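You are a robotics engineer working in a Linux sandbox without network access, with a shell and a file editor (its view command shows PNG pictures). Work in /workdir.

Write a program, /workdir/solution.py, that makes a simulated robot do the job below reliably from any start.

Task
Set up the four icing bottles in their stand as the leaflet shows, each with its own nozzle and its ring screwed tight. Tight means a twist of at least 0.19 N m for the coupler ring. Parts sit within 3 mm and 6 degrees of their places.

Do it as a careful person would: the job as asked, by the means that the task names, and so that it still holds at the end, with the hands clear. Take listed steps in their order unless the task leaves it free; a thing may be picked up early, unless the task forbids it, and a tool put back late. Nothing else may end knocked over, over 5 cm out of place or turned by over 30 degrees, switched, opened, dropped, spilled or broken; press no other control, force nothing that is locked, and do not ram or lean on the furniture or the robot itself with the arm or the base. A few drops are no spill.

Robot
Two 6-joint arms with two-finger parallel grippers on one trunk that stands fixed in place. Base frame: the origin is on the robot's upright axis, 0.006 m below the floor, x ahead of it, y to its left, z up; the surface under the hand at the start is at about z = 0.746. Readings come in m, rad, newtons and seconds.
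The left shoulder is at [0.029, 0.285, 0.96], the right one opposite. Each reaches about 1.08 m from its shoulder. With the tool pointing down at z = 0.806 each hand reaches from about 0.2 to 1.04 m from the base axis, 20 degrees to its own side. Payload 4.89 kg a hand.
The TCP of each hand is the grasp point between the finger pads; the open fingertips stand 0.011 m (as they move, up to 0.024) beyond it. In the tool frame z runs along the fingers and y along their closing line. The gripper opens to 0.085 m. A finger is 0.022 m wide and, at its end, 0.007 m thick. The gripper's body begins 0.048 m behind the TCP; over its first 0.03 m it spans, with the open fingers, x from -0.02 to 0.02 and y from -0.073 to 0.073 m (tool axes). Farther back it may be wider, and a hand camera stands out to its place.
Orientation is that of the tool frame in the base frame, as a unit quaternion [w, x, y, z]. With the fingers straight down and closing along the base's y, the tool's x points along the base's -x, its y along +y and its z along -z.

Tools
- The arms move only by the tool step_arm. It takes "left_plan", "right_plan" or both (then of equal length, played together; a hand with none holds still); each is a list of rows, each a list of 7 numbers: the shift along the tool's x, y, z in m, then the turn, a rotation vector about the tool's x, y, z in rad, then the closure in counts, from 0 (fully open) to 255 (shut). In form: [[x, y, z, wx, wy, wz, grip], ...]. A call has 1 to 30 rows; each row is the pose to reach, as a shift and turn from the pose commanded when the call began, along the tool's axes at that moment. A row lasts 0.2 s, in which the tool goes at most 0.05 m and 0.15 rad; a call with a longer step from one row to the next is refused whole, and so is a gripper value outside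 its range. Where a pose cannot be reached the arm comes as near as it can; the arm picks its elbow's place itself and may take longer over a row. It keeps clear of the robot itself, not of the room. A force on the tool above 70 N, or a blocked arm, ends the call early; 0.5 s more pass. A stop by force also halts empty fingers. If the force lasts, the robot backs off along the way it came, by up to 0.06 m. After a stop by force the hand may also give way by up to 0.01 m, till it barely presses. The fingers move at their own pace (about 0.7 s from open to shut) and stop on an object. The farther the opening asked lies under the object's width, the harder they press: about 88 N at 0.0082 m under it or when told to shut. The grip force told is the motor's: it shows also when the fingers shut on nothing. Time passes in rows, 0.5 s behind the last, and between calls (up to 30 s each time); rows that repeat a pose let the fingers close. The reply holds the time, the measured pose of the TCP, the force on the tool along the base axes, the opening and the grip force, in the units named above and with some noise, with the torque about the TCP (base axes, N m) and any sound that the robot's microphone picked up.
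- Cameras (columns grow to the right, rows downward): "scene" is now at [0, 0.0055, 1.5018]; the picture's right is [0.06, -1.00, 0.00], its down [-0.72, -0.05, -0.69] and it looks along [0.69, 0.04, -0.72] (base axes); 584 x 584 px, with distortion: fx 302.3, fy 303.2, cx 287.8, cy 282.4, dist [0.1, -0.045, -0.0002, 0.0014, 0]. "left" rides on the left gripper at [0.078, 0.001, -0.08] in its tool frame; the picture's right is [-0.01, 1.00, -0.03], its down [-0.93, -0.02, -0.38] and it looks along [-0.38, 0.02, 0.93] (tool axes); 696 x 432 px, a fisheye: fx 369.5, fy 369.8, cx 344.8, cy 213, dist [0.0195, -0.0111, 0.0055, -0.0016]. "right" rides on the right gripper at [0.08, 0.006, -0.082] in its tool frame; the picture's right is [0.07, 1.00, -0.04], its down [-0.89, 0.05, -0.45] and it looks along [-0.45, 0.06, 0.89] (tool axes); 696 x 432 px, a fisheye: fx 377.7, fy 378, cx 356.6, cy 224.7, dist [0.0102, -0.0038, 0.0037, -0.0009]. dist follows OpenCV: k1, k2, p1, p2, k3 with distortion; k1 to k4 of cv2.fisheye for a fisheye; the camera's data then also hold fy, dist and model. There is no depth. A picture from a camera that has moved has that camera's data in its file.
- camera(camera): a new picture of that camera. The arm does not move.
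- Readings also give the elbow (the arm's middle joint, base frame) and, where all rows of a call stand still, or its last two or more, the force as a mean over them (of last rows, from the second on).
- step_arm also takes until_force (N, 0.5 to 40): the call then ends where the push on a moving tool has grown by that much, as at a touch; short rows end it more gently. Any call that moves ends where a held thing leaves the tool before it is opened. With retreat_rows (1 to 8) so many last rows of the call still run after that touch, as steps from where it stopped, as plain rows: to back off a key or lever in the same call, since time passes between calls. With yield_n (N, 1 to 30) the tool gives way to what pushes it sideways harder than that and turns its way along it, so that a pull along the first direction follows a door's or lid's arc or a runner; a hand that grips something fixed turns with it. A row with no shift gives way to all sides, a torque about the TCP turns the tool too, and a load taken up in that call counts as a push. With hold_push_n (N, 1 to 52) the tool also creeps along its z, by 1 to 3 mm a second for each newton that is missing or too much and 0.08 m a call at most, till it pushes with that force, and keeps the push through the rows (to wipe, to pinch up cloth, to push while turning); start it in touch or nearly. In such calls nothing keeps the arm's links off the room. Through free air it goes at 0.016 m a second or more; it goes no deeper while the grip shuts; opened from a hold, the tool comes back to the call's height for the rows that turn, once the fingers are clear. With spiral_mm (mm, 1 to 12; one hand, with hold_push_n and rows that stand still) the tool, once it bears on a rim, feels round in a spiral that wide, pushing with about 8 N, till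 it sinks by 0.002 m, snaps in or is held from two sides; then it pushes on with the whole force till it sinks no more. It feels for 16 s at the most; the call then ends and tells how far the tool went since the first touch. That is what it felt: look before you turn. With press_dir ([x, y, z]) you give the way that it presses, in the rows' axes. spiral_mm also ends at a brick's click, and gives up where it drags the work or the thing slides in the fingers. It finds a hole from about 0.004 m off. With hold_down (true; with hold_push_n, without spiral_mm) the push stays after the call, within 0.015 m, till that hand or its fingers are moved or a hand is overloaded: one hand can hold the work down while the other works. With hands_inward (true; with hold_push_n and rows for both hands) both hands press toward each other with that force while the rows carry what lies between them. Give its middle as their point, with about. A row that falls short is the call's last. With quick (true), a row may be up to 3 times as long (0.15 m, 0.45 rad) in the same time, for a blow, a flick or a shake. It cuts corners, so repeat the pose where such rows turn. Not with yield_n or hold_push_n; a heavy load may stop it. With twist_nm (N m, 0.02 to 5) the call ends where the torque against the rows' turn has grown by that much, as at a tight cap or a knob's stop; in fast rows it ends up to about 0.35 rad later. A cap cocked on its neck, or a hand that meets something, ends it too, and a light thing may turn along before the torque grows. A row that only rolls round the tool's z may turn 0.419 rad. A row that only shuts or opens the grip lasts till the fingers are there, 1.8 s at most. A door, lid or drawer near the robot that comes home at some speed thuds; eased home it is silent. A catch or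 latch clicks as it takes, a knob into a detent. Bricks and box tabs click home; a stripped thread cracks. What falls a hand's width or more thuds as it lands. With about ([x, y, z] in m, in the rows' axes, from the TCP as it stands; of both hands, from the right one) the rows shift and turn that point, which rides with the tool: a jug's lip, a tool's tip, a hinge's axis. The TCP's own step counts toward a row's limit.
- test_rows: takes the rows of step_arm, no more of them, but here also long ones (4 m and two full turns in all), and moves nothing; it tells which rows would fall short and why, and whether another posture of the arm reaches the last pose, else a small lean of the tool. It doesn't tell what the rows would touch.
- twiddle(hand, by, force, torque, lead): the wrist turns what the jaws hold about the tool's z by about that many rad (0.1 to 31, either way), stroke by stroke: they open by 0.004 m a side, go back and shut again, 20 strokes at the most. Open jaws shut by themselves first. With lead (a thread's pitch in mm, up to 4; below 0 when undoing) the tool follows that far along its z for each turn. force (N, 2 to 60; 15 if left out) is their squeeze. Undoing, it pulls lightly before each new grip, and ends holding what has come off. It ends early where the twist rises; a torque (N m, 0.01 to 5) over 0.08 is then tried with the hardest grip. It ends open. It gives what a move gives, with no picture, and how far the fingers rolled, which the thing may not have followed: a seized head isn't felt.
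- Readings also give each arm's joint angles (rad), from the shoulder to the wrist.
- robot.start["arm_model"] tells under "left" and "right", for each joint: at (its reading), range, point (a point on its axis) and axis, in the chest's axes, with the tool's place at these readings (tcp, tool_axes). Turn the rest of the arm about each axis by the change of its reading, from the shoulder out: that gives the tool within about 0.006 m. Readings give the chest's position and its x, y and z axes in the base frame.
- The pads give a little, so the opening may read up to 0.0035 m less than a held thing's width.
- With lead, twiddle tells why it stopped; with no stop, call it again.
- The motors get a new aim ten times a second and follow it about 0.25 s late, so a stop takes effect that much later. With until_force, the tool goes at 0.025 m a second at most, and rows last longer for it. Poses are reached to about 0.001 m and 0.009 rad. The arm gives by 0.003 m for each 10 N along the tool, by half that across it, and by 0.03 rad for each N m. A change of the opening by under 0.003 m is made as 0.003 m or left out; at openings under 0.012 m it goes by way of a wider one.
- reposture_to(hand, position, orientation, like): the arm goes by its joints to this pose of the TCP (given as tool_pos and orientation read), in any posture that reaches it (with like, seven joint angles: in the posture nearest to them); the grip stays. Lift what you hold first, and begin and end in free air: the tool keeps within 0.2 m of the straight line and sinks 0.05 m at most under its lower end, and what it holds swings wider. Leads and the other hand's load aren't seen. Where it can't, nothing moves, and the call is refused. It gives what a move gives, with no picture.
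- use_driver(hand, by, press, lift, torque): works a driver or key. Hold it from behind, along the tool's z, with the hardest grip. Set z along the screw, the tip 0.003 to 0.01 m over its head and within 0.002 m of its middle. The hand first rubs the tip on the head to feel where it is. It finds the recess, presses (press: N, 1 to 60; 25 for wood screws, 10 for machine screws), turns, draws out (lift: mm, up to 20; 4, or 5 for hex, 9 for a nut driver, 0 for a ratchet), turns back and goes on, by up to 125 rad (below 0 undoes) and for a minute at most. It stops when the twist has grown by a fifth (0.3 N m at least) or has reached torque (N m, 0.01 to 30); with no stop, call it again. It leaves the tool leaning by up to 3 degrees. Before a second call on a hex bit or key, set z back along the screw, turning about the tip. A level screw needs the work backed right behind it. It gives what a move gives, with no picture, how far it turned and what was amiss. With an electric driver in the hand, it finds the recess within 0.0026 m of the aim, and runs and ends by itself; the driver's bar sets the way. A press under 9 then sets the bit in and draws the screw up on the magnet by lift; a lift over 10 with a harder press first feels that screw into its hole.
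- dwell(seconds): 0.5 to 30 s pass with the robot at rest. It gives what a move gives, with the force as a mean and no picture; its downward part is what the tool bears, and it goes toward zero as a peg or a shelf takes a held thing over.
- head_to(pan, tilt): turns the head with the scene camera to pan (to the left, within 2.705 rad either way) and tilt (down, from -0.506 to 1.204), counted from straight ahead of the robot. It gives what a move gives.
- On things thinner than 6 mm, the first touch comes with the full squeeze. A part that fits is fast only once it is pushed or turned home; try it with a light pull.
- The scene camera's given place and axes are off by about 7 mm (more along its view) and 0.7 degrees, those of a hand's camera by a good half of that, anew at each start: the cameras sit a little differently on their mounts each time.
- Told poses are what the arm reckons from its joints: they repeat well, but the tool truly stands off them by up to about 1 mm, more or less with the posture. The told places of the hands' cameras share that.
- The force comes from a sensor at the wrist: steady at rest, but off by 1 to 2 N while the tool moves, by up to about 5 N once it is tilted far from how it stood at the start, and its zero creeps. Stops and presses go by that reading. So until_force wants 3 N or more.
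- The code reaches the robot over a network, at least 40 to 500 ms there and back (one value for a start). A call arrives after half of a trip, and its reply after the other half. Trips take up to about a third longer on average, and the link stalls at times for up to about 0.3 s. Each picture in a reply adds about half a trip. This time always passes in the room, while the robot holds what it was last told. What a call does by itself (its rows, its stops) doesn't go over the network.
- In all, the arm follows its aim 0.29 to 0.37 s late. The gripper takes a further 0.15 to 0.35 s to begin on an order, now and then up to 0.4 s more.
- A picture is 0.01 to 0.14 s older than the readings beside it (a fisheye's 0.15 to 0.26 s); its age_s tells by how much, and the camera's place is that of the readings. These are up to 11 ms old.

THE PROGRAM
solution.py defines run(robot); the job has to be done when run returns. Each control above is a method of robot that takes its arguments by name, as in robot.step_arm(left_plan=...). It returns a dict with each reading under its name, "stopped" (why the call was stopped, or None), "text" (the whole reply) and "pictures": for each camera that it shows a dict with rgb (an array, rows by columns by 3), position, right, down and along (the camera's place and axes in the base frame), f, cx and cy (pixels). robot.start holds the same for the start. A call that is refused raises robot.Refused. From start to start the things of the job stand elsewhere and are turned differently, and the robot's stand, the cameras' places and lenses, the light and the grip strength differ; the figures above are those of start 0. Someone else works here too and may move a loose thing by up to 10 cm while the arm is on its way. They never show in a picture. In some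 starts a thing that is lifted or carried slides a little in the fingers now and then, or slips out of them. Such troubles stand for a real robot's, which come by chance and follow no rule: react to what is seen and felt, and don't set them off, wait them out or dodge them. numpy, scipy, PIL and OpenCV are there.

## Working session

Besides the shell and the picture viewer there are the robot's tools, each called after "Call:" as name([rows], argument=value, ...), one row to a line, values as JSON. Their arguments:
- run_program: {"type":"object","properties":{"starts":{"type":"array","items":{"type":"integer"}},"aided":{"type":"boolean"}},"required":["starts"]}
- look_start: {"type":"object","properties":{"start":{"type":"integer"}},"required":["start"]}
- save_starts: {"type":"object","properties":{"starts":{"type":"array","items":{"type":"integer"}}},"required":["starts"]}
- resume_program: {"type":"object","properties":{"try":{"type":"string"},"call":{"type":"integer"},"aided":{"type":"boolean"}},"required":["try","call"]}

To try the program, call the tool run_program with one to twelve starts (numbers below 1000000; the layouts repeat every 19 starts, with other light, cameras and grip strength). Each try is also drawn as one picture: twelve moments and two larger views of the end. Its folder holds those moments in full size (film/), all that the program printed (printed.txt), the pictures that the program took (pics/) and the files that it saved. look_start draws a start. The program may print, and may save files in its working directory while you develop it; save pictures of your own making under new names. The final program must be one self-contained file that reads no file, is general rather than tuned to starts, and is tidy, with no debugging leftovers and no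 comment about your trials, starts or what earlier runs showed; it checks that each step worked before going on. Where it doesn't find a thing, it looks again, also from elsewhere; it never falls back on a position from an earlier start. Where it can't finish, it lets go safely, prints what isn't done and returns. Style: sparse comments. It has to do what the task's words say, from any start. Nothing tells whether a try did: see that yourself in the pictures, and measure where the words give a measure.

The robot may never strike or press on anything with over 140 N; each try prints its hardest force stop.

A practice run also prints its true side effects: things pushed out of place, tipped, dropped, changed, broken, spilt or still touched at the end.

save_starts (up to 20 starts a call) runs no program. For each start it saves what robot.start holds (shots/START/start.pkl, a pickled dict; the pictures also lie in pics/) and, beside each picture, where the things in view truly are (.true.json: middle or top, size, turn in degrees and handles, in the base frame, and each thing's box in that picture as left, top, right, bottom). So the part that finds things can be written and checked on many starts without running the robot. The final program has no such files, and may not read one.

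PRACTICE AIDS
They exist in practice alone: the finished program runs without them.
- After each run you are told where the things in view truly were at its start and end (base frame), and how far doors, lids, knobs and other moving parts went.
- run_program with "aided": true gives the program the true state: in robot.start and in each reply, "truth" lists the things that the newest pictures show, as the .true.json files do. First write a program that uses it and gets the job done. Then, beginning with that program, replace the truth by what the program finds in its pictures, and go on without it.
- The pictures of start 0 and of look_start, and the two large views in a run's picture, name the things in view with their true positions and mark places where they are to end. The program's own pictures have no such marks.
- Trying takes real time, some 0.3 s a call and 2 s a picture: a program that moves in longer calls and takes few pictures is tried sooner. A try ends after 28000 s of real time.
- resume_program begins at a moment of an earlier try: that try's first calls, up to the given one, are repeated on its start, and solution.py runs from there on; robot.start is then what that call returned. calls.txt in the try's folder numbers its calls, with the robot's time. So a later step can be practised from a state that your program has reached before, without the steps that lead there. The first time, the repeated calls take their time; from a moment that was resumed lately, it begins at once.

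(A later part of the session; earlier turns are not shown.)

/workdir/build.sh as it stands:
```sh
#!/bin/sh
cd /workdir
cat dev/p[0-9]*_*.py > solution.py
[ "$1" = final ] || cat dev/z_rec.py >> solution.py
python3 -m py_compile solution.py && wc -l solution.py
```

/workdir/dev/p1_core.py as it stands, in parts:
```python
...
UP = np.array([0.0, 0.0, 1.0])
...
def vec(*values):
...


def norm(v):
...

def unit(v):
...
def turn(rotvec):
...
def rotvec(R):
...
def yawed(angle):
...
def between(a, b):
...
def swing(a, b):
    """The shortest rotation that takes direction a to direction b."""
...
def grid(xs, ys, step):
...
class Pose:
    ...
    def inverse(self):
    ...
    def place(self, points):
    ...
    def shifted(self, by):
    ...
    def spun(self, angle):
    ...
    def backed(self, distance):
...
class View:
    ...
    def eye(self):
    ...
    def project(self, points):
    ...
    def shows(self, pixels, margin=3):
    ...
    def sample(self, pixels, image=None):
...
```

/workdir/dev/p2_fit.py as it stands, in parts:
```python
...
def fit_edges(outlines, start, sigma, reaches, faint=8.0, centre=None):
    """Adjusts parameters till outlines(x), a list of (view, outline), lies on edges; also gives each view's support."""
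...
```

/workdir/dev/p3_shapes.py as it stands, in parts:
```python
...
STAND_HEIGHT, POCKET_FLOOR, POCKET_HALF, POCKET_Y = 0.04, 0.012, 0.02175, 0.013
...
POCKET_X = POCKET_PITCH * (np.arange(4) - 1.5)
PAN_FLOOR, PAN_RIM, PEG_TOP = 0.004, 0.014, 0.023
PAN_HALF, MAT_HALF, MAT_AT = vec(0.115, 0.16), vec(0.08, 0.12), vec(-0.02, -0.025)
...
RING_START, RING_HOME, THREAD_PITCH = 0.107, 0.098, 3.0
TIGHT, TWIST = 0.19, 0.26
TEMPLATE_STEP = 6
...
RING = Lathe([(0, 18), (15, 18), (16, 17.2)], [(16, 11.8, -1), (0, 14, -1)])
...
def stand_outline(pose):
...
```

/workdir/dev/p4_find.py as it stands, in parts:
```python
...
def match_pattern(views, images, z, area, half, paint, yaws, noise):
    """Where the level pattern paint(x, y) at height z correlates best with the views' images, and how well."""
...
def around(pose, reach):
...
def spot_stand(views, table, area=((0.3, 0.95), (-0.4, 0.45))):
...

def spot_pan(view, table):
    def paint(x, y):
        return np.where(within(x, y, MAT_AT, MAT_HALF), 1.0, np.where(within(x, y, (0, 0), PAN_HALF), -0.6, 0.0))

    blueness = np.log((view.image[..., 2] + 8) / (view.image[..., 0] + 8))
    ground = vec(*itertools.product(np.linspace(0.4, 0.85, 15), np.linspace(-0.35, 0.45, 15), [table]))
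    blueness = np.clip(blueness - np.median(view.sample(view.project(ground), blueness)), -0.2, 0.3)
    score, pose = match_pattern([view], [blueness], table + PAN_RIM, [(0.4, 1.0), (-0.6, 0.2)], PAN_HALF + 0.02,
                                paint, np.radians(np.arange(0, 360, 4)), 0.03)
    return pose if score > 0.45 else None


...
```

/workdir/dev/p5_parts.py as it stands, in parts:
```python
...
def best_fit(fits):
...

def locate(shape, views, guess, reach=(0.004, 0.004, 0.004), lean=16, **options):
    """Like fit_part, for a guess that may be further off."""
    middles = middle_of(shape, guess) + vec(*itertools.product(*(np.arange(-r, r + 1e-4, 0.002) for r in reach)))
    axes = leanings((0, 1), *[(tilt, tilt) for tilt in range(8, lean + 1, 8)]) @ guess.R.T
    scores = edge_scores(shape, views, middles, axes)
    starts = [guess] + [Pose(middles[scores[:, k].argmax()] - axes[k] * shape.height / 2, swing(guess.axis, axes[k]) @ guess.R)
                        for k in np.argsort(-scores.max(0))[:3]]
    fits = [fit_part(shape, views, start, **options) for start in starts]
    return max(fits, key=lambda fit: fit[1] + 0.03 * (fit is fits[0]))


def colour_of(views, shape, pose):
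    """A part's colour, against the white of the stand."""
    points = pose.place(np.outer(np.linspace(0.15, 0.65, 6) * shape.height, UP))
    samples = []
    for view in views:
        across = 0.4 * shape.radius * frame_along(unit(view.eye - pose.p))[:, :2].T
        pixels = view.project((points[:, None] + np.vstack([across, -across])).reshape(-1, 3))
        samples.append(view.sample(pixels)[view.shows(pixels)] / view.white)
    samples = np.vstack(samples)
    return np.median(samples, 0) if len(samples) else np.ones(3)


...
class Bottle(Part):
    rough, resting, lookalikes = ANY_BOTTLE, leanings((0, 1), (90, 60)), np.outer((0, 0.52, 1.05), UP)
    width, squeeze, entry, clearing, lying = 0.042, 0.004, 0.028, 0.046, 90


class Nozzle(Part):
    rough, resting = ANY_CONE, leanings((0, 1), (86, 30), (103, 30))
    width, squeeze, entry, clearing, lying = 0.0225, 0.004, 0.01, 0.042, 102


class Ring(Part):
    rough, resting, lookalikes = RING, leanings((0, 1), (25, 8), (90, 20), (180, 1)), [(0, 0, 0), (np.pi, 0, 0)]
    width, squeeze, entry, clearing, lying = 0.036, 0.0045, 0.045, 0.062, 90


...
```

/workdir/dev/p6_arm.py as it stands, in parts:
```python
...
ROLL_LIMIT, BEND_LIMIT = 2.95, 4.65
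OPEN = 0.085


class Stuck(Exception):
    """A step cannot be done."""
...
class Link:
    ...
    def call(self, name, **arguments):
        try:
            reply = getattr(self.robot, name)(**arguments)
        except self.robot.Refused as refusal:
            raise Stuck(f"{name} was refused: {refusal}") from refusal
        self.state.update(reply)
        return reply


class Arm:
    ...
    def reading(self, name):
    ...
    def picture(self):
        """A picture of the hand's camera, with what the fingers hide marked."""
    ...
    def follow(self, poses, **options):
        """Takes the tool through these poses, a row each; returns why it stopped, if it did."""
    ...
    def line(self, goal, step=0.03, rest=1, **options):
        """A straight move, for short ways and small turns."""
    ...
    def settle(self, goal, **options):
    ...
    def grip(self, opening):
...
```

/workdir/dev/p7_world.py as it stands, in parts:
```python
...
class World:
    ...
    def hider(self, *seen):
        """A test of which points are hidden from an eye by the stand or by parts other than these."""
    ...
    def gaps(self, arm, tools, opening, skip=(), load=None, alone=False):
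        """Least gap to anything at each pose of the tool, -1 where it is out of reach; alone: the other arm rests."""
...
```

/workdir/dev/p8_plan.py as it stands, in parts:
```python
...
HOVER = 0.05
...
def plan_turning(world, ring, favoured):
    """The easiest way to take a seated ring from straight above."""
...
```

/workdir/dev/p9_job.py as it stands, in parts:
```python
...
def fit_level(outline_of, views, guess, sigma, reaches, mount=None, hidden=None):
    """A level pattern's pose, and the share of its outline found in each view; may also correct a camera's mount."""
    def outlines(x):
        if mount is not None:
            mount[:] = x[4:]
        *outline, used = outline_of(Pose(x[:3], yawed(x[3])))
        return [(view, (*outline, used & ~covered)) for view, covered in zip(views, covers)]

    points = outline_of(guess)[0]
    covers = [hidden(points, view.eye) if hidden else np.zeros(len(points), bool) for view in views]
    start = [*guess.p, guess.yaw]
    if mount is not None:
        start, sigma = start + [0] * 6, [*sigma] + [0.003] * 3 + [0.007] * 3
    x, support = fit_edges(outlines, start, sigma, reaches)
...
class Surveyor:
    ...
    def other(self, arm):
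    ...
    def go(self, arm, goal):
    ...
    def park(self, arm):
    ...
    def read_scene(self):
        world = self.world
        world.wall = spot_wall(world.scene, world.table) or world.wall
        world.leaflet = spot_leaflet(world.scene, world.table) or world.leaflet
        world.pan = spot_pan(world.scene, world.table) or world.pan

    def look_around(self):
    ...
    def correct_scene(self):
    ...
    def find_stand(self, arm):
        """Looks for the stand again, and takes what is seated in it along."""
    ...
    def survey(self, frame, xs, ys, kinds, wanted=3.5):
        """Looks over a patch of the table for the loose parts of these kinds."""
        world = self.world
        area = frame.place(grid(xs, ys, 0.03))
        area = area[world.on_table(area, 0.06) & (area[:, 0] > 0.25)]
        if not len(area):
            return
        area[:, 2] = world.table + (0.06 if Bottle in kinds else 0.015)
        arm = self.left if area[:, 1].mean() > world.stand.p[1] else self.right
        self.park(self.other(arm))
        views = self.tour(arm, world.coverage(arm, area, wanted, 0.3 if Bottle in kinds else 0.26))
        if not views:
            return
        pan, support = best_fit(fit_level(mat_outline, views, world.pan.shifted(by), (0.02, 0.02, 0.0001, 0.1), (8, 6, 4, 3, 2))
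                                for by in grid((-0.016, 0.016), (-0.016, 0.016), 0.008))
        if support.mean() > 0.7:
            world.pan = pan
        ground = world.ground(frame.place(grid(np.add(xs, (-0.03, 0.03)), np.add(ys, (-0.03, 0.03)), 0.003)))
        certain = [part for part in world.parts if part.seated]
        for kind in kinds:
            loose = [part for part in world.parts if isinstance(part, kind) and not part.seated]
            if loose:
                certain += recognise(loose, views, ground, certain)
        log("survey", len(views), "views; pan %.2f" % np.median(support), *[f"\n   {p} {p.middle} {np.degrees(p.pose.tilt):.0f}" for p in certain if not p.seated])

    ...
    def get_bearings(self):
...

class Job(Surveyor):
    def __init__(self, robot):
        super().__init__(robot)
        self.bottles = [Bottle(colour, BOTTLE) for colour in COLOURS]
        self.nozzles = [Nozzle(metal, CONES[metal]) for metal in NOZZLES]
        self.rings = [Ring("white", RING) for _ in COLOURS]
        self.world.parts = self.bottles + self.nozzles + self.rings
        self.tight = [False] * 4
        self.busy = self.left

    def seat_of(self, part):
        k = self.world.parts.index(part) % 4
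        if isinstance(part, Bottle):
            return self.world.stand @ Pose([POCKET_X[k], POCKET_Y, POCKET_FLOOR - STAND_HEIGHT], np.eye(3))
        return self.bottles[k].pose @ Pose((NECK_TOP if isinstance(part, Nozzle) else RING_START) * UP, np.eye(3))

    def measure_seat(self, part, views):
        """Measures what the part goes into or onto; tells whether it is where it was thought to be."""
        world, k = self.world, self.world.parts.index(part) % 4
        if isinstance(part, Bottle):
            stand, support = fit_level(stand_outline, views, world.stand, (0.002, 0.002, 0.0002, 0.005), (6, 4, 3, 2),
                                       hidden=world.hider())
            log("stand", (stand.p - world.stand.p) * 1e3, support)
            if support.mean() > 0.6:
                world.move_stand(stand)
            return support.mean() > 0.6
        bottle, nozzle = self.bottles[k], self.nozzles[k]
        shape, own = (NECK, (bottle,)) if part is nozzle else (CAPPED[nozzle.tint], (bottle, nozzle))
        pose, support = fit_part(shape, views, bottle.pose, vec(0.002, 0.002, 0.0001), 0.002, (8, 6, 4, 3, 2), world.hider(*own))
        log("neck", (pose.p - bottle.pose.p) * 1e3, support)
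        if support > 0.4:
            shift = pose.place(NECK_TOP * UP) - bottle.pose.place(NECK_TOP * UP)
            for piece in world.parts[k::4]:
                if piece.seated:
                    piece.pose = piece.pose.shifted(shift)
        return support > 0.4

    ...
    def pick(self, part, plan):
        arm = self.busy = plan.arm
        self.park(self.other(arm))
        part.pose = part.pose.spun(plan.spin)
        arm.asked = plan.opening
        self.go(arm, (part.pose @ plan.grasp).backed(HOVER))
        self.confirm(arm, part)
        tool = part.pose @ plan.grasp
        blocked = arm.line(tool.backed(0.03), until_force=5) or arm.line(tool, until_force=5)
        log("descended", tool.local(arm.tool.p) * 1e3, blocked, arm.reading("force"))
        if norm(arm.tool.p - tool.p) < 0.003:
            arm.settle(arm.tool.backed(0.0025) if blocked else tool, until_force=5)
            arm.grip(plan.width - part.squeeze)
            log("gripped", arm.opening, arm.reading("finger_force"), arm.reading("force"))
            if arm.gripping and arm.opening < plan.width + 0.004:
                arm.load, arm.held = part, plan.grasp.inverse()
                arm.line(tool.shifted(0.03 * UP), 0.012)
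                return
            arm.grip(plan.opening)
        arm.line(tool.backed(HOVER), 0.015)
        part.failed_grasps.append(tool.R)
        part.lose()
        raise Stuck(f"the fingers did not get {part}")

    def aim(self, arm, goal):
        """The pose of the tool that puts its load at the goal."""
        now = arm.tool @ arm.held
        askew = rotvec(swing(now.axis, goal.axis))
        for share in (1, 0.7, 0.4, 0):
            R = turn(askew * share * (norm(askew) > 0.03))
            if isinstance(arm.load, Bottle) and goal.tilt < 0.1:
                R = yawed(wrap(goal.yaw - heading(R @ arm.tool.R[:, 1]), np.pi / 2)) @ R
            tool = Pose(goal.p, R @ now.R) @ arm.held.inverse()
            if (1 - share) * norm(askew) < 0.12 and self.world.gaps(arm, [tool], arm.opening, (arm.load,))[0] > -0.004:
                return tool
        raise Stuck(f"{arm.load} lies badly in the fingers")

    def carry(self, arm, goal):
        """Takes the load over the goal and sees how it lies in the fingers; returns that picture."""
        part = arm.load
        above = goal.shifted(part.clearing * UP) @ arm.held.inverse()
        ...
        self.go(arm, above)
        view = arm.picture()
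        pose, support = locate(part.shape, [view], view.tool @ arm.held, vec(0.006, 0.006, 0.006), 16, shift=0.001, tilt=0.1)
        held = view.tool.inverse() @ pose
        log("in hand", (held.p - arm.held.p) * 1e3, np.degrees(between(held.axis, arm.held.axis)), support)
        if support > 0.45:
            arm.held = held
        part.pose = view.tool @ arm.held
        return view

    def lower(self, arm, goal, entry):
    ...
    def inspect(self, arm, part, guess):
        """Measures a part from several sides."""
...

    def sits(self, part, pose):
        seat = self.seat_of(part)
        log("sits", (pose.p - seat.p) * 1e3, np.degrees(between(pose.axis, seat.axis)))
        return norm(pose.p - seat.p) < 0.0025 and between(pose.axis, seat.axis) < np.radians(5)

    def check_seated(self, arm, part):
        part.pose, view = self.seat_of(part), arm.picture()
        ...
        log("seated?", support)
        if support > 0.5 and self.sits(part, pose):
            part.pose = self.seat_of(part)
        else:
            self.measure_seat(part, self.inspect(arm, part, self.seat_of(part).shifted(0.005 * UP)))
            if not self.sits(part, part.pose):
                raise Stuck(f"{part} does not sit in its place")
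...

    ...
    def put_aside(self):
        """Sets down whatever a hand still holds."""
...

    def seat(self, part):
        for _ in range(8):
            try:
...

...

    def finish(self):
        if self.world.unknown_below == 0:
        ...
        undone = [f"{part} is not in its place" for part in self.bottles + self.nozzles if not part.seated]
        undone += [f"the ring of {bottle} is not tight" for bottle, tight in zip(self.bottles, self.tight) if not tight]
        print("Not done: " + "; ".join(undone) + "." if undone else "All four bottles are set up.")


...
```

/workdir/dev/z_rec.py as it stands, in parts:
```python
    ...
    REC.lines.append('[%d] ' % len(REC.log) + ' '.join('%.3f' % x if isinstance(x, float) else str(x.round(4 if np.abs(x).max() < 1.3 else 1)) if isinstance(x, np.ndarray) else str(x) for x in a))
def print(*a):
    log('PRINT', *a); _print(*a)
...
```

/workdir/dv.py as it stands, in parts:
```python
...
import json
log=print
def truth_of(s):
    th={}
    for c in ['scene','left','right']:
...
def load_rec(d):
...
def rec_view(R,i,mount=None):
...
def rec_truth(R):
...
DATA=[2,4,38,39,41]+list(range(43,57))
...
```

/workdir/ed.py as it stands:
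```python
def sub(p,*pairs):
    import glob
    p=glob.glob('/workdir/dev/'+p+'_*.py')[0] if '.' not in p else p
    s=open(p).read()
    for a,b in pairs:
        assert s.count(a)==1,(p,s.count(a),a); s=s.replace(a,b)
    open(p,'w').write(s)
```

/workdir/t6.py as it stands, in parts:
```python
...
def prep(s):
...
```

View /workdir/v/a.png

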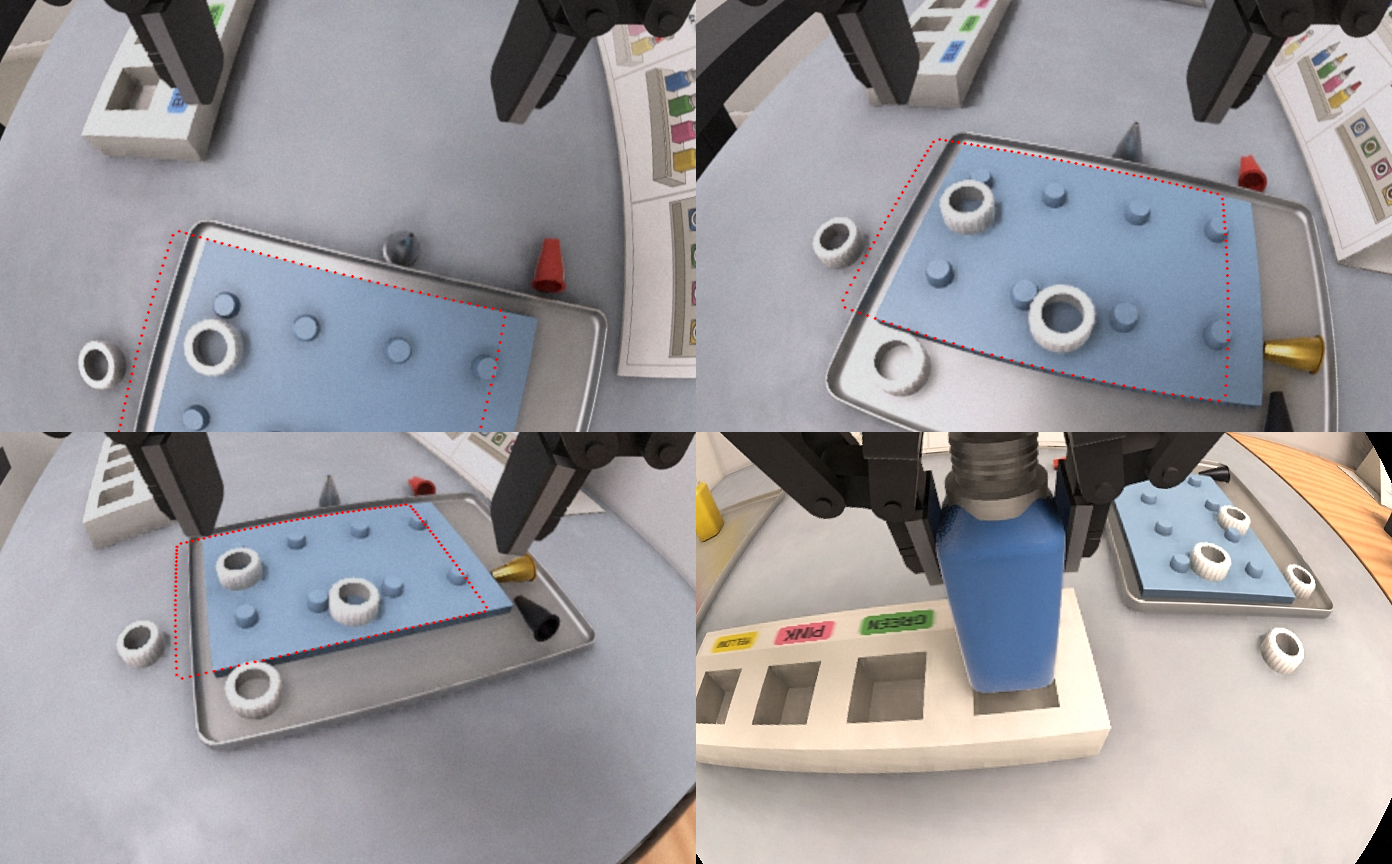

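```bash
cd /workdir && python3 - <<'E'
from ed import sub
sub('p4',("def spot_pan(view, table):","def spot_pan(views, table, area=((0.4, 1.0), (-0.6, 0.2))):"),
("""    blueness = np.log((view.image[..., 2] + 8) / (view.image[..., 0] + 8))
    ground = vec(*itertools.product(np.linspace(0.4, 0.85, 15), np.linspace(-0.35, 0.45, 15), [table]))
    blueness = np.clip(blueness - np.median(view.sample(view.project(ground), blueness)), -0.2, 0.3)
    score, pose = match_pattern([view], [blueness], table + PAN_RIM, [(0.4, 1.0), (-0.6, 0.2)], PAN_HALF + 0.02,
""","""    def blueness(view):
        image = np.log((view.image[..., 2] + 8) / (view.image[..., 0] + 8))
        ground = view.project(grid((0.4, 0.85), (-0.45, 0.45), 0.025) + table * UP)
        return np.clip(image - np.median(np.r_[view.sample(ground, image)[view.shows(ground)], 0]), -0.2, 0.3).astype(np.float32)

    score, pose = match_pattern(views, [blueness(view) for view in views], table + PAN_RIM, area, PAN_HALF + 0.02,
"""))
sub('p5',("reach=(0.004, 0.004, 0.004), lean=16, **options):","reach=(0.004, 0.004, 0.004), lean=16, trust=0.03, **options):"),
("fit[1] + 0.03 * (fit is fits[0])","fit[1] + trust * (fit is fits[0])"),
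("""    width, squeeze, entry, clearing, lying = 0.042, 0.004, 0.028, 0.046, 90
""","""    width, squeeze, waist, entry, clearing, lying = 0.042, 0.0045, 0.072, 0.028, 0.046, 90
"""),
("""    width, squeeze, entry, clearing, lying = 0.0225, 0.004, 0.01, 0.042, 102
""","""    width, squeeze, waist, entry, clearing, lying = 0.0225, 0.0045, 0.01, 0.01, 0.042, 102
"""),
("""    width, squeeze, entry, clearing, lying = 0.036, 0.0045, 0.045, 0.062, 90
""","""    width, squeeze, waist, entry, clearing, lying = 0.036, 0.0045, 0.01, 0.045, 0.062, 90
"""))
s=open('dev/p5_parts.py').read().replace("width, squeeze, waist","width, waist").replace(" 0.0045,","");open('dev/p5_parts.py','w').write(s)
sub('p6',("OPEN = 0.085\n","OPEN, SQUEEZE = 0.085, 0.0045\n"),
("""        self.state.update(reply)
""","""        self.state.update(reply)
        log_text(reply)
"""))
sub('p9',("spot_pan(world.scene, world.table)","spot_pan([world.scene], world.table)"),("part.squeeze","SQUEEZE"),
("""        def outlines(x):
            self.world.scene.mount[:] = x
            return [(self.world.scene, stand_outline(self.world.stand))]

        _, support = fit_edges(outlines, np.zeros(6), [0.006, 0.006, 0.01] + [0.012] * 3, (10, 8, 6, 4, 3, 2, 2))
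        if support[0, 0] > 0.85 * support[0, 1]:
            self.world.doubt = 0.02
        else:
            self.world.scene.mount[:] = 0
        self.read_scene()
""","""        \"\"\"Corrects the head's camera by the stand as the hand has measured it.\"\"\"
        def outlines(x):
            scene.mount[:] = x
            return [(scene, stand_outline(stand))]

        scene, stand = self.world.scene, self.world.stand
        seen = spot_stand([scene], self.world.table, around(stand, 0.06)) or stand
        rough = np.r_[0, 0, 0, rotvec(swing(seen.p - scene.eye, stand.p - scene.eye)) @ scene.axes]
        _, support = fit_edges(outlines, rough, [0.006, 0.006, 0.01] + [0.012] * 3, (4, 3, 2, 2))
        log("scene", support[0])
        if support[0, 0] > 0.85 * support[0, 1]:
            self.world.doubt = 0.02
        else:
            scene.mount[:] = rough
        self.read_scene()

    def measure_pan(self, views):
        world = self.world
        guesses = [world.pan, spot_pan(views, world.table, around(world.pan, 0.12)) or world.pan]
        pan, support = best_fit(fit_level(mat_outline, views, guess.shifted(by), (0.02, 0.02, 0.0001, 0.1), (8, 6, 4, 3, 2))
                                for guess in guesses for by in grid((-0.008, 0.008), (-0.008, 0.008), 0.008))
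        log("pan", (pan.p - world.pan.p) * 1e3, (pan.p - guesses[1].p) * 1e3, support.mean())
        if support.mean() > 0.7:
            world.pan = pan
"""),
("""        pan, support = best_fit(fit_level(mat_outline, views, world.pan.shifted(by), (0.02, 0.02, 0.0001, 0.1), (8, 6, 4, 3, 2))
                                for by in grid((-0.016, 0.016), (-0.016, 0.016), 0.008))
        if support.mean() > 0.7:
            world.pan = pan
        ground""","""        if Bottle not in kinds:
            self.measure_pan(views)
        ground"""),
(""""views; pan %.2f" % np.median(support), """,""""views", """),
("""        view = arm.picture()
        pose, support = locate(part.shape, [view], view.tool @ arm.held, vec(0.006, 0.006, 0.006), 16, shift=0.001, tilt=0.1)
        held = view.tool.inverse() @ pose
        log("in hand", (held.p - arm.held.p) * 1e3, np.degrees(between(held.axis, arm.held.axis)), support)
        if support > 0.45:
            arm.held = held
        part.pose = view.tool @ arm.held
        return view
""","""        view = arm.picture()
        part.pose = held_pose(part, view, view.tool @ arm.held)
        arm.held = view.tool.inverse() @ part.pose
        return view
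"""),
("self.world.gaps(arm, [tool], arm.opening, (arm.load,))[0] > -0.004:","self.world.gaps(arm, [tool], arm.opening, self.set_of(arm.load))[0] > -0.001:"),
("""    def seat_of(self, part):
        k = self.world.parts.index(part) % 4
        if isinstance(part, Bottle):
            return self.world.stand @ Pose([POCKET_X[k], POCKET_Y, POCKET_FLOOR - STAND_HEIGHT], np.eye(3))
        return self.bottles[k].pose @""","""    def set_of(self, part):
        \"\"\"The bottle, nozzle and ring that belong together.\"\"\"
        return self.world.parts[self.world.parts.index(part) % 4::4]

    def seat_of(self, part):
        if isinstance(part, Bottle):
            pocket = vec(POCKET_X[self.bottles.index(part)], POCKET_Y, POCKET_FLOOR - STAND_HEIGHT)
            return self.world.stand @ Pose(pocket, np.eye(3))
        return self.set_of(part)[0].pose @"""),
("        world, k = self.world, self.world.parts.index(part) % 4\n","        world = self.world\n"),
("        bottle, nozzle = self.bottles[k], self.nozzles[k]\n","        bottle, nozzle, _ = self.set_of(part)\n"),
("world.parts[k::4]","self.set_of(part)"),
)
sub('p5',("""def colour_of(""","""def held_pose(part, view, expected):
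    \"\"\"Where a part is in the fingers. One picture tells depth badly, so only a clear slide or tip is believed.\"\"\"
    pose, support = locate(part.shape, [view], expected, vec(0.006, 0.006, 0.01), 16, 0.08, shift=0.001, tilt=0.1)
    pivot = expected.place(part.waist * UP)
    slide = (pose.place(part.waist * UP) - pivot) @ view.tool.R * (1, 0, 1)
    tip = rotvec(swing(expected.axis, pose.axis))
    slid = norm(np.cross(view.tool.R @ slide, unit(pivot - view.eye))) > 0.0015
    log("in hand", slide * 1e3, slid, np.degrees(tip @ view.tool.R), support)
    if support < 0.45:
        return expected
    return Pose(pivot + slid * view.tool.R @ slide, turn(tip * (norm(tip) > 0.05)) @ expected.R).backed(part.waist)


def colour_of("""))
s=open('dev/p9_job.py').read()
a=s.index("    def seat(self, part):"); b=s.index("    def finish(self):")
s=s[:a]+'''    def keep_trying(self, step, part, done):
        for _ in range(8):
            try:
                step(part)
            except Missing:
                raise
            except Stuck as trouble:
                print(f"Trying again: {trouble}.")
                self.put_aside()
            if done():
                return
        raise Stuck(f"all tries with {part} have failed")

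    def screw(self, arm, height):
        """Turns the ring between the fingers home from so high up; tells whether it then bears the twist."""
        due, rolled = 2 * np.pi * height * 1000 / THREAD_PITCH, 0.0
        for _ in range(5):
            reply = self.link.call("twiddle", hand=arm.side, by=max(due - rolled, 1.0) + 3, force=15, torque=TWIST,
                                   lead=THREAD_PITCH)
            rolled += abs(reply.get("fingers rolled", 0))
            log("twiddle", rolled, reply["stopped"], arm.tool.p, arm.reading("force"))
            if reply["stopped"] or rolled > due + 8:
                break
        if rolled < due - 6:
            # It binds far too early, so it is cocked: undo it and let it settle.
            self.link.call("twiddle", hand=arm.side, by=-rolled - 1.5, force=15, torque=2 * TWIST, lead=-THREAD_PITCH)
            arm.grip(Ring.width + 0.014)
            return False
        arm.grip(Ring.width - 2 * SQUEEZE)
        start = arm.tool
        stopped = arm.follow([start.spun(0.012 * k) for k in range(1, 31)], twist_nm=TWIST - 0.01)
        log("twist", stopped, rotvec(start.R.T @ arm.tool.R), arm.opening, arm.reading("force"))
        bears = arm.gripping and "torque" in (stopped or "")
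        arm.grip(Ring.width + 0.014)
        return bears

    def measure_ring(self, arm, ring, home):
        view = arm.picture()
        self.measure_seat(ring, [view])
        guess = self.seat_of(ring).shifted(home * UP)
        ring.pose, support = locate(RING, [view], guess, vec(0, 0, 0.01), 0, shift=vec(0.0001, 0.0001, 0.005), tilt=0.03,
                                    hidden=self.world.hider(ring))
        log("home?", (ring.pose.p - guess.p) * 1e3, np.degrees(ring.pose.tilt), support)
        if support < 0.5 or not close_to(ring.pose, guess):
            self.measure_seat(ring, self.inspect(arm, ring, guess))

    def try_tightening(self, ring):
        if not ring.seated:
            self.keep_trying(self.try_seating, ring, lambda: ring.seated)
        plan = plan_turning(self.world, ring, self.busy)
        if plan is None:
            raise Stuck("neither hand can turn the ring")
        arm = self.busy = plan.arm
        self.park(self.other(arm))
        arm.asked = plan.opening
        self.go(arm, (ring.pose.spun(plan.spin) @ plan.grasp).backed(HOVER + 0.01))
        if not self.measure_seat(ring, [arm.picture()]):
            self.find_stand(arm)
            raise Stuck("the ring is not where it was")
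        tool = ring.pose.spun(plan.spin) @ plan.grasp
        height = ring.pose.p[2] - self.set_of(ring)[0].pose.p[2] - RING_HOME
        bears = not (arm.line(tool, until_force=5) or arm.settle(tool)) and self.screw(arm, height)
        arm.line(arm.tool.backed(HOVER + 0.02), 0.015, rest=2)
        self.measure_ring(arm, ring, RING_HOME - RING_START)
        seat = self.seat_of(ring)
        ring.tight = bears and close_to(ring.pose, seat.shifted((RING_HOME - RING_START) * UP))
        ring.pose = seat.shifted(np.clip(ring.pose.p[2] - seat.p[2], RING_HOME - RING_START, 0) * UP)
        if not ring.tight:
            raise Stuck("the ring is not yet tight")

    def work(self):
        self.get_bearings()
        for part in self.bottles + self.nozzles:
            self.keep_trying(self.try_seating, part, lambda: part.seated)
        for ring in self.rings:
            self.keep_trying(self.try_tightening, ring, lambda: ring.tight)

'''+s[b:]
open('dev/p9_job.py','w').write(s)
sub('p9',("        self.tight = [False] * 4\n",""),("for bottle, tight in zip(self.bottles, self.tight) if not tight]","for bottle, ring in zip(self.bottles, self.rings) if not ring.tight]"),
("""    def sits(self, part, pose):
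        seat = self.seat_of(part)
        log("sits", (pose.p - seat.p) * 1e3, np.degrees(between(pose.axis, seat.axis)))
        return norm(pose.p - seat.p) < 0.0025 and between(pose.axis, seat.axis) < np.radians(5)

""",""),("self.sits(part, pose)","close_to(pose, self.seat_of(part))"),("self.sits(part, part.pose)","close_to(part.pose, self.seat_of(part))"),
("""class Job(Surveyor):""","""def close_to(pose, place):
    log("sits", (pose.p - place.p) * 1e3, np.degrees(between(pose.axis, place.axis)))
    return norm(pose.p - place.p) < 0.0025 and between(pose.axis, place.axis) < np.radians(5)


class Job(Surveyor):"""))
sub('p5',("0.036, 0.01, 0.045, 0.062, 90\n","0.036, 0.01, 0.045, 0.062, 90\n    tight = False\n"))
sub('p3',("TIGHT, TWIST = 0.19, 0.26","TWIST = 0.26  # N m, a safe margin over the 0.19 that counts as tight"))
s=open('dev/z_rec.py').read().replace("def print(*a):","""def log_text(reply):
    for l in reply.get('text', '').split('\\n'):
        if l and not l.startswith(('left_', 'right_', 'chest', 'head', 't:', 'left joints', 'right joints', 'fingers rolled', 'strokes', 'the left tool went', 'the right tool went', 'picture')) and not any(k in l for k in ('as much as was asked', 'twist at the wrist', 'torque grew', 'bears again')): log('TEXT', l[:200])
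def print(*a):""")
open('dev/z_rec.py','w').write(s)
sub('dv.py',("log=print\n","log=print\nlog_text=lambda r:None\n"))
E
cat > t8.py <<'E'
from t6 import *
import dv
for s in [3]+DATA:
    if s==3:
        R=load_rec('runs/011_start3'); V=[rec_view(R,i) for i in range(12,30) if R['log'][i][0]=='camera']; stand=Pose([0.5009,0.0849,0.7883],yawed(np.radians(87.045))); T=rec_truth(R); print(R['log'][13][2]['text'][-300:])
    else: R,T,K,V,VB,w=prep(s); stand=w.stand
    class Rb: start=R['start']
    out=[s]; dv.log=lambda *a: out.extend(np.round(x,2) for x in a[1:])
    j=Job(Rb); j.look_around(); j.world.stand=stand; j.world.table=stand.p[2]-.04; j.correct_scene(); j.measure_pan(V)
    t=[t for t in T if t['name']=='nozzle pan'][0]; print(*out,((j.world.pan.p-t['centre'])*1e3).round())
E
python3 t8.py; ./build.sh
```

```text
taken
3 [230 230] [ 4.74 -1.81 -0.29] [ 0.8  -1.11 -0.29] 0.91 [0. 0. 2.]
2 [230 230] [-0.88 -2.   -0.23] [-0.74  2.   -0.23] 0.85 [-1.  0.  2.]
4 [228 230] [ 2.84 -8.4  -0.  ] [-1.16 -1.47 -0.  ] 0.88 [0. 0. 1.]
38 [230 230] [ 1.77  4.54 -0.18] [-1.47 -0.1  -0.18] 0.82 [ 2. -1.  3.]
39 [230 230] [ 1.24 -2.79 -0.22] [-3.39  0.46 -0.22] 0.86 [0. 1. 2.]
41 [230 230] [ 0.38 -0.5  -0.32] [-3.56  0.2  -0.32] 0.88 [-0.  1.  2.]
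43 [230 230] [ 2.74 -0.15 -0.28] [-1.07 -1.38 -0.28] 0.9 [0. 0. 2.]
44 [230 230] [ 7.5  -5.04 -0.13] [-0.37 -3.65 -0.13] 0.75 [-1.  0.  2.]
45 [230 230] [ 3.33 -0.78 -0.31] [-0.65 -0.37 -0.31] 0.89 [-0.  0.  3.]
46 [230 230] [ 0.29 -6.31 -0.16] [-0.68 -2.43 -0.16] 0.83 [-1. -0.  1.]
47 [230 230] [ 3.9  -3.76 -0.43] [ 0.34  0.63 -0.43] 0.89 [-0. -0.  3.]
48 [230 230] [ 3.02 -0.72 -0.28] [-0.98 -0.58 -0.28] 0.82 [-0.  1.  2.]
49 [230 230] [ 1.94  1.62 -0.25] [-2.04  2.04 -0.25] 0.83 [-0. -2.  2.]
50 [230 230] [10.65 -1.49 -0.3 ] [ 2.7  -0.65 -0.3 ] 0.82 [-1.  1.  3.]
51 [230 230] [ 3.55 -0.26 -0.15] [-1.08  2.99 -0.15] 0.77 [-1. -1.  3.]
52 [230 230] [ 7.93 -4.76 -0.21] [-0.44 -1.62 -0.21] 0.91 [-0. -1.  2.]
53 [230 230] [ 3.36 -1.56 -0.35] [-0.64 -1.7  -0.35] 0.87 [-0.  1.  2.]
54 [230 230] [ 2.43 -3.06 -0.29] [-1.97  0.5  -0.29] 0.89 [-0. -1.  2.]
55 [230 230] [ 6.11 -2.14 -0.09] [-2.27  1.   -0.09] 0.9 [ 1. -0.  3.]
56 [230 230] [ 3.21 -2.52 -0.48] [-1.19  1.04 -0.48] 0.85 [-1. -0.  2.]
1800 solution.py
```

```bash
cd /workdir && sed -i "s/'picture'))/'taken'))/" dev/z_rec.py && ./build.sh && df -h /workdir | tail -1
```

```text
1800 solution.py
/dev/vda        252G  2.2G   79G   3% /
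```

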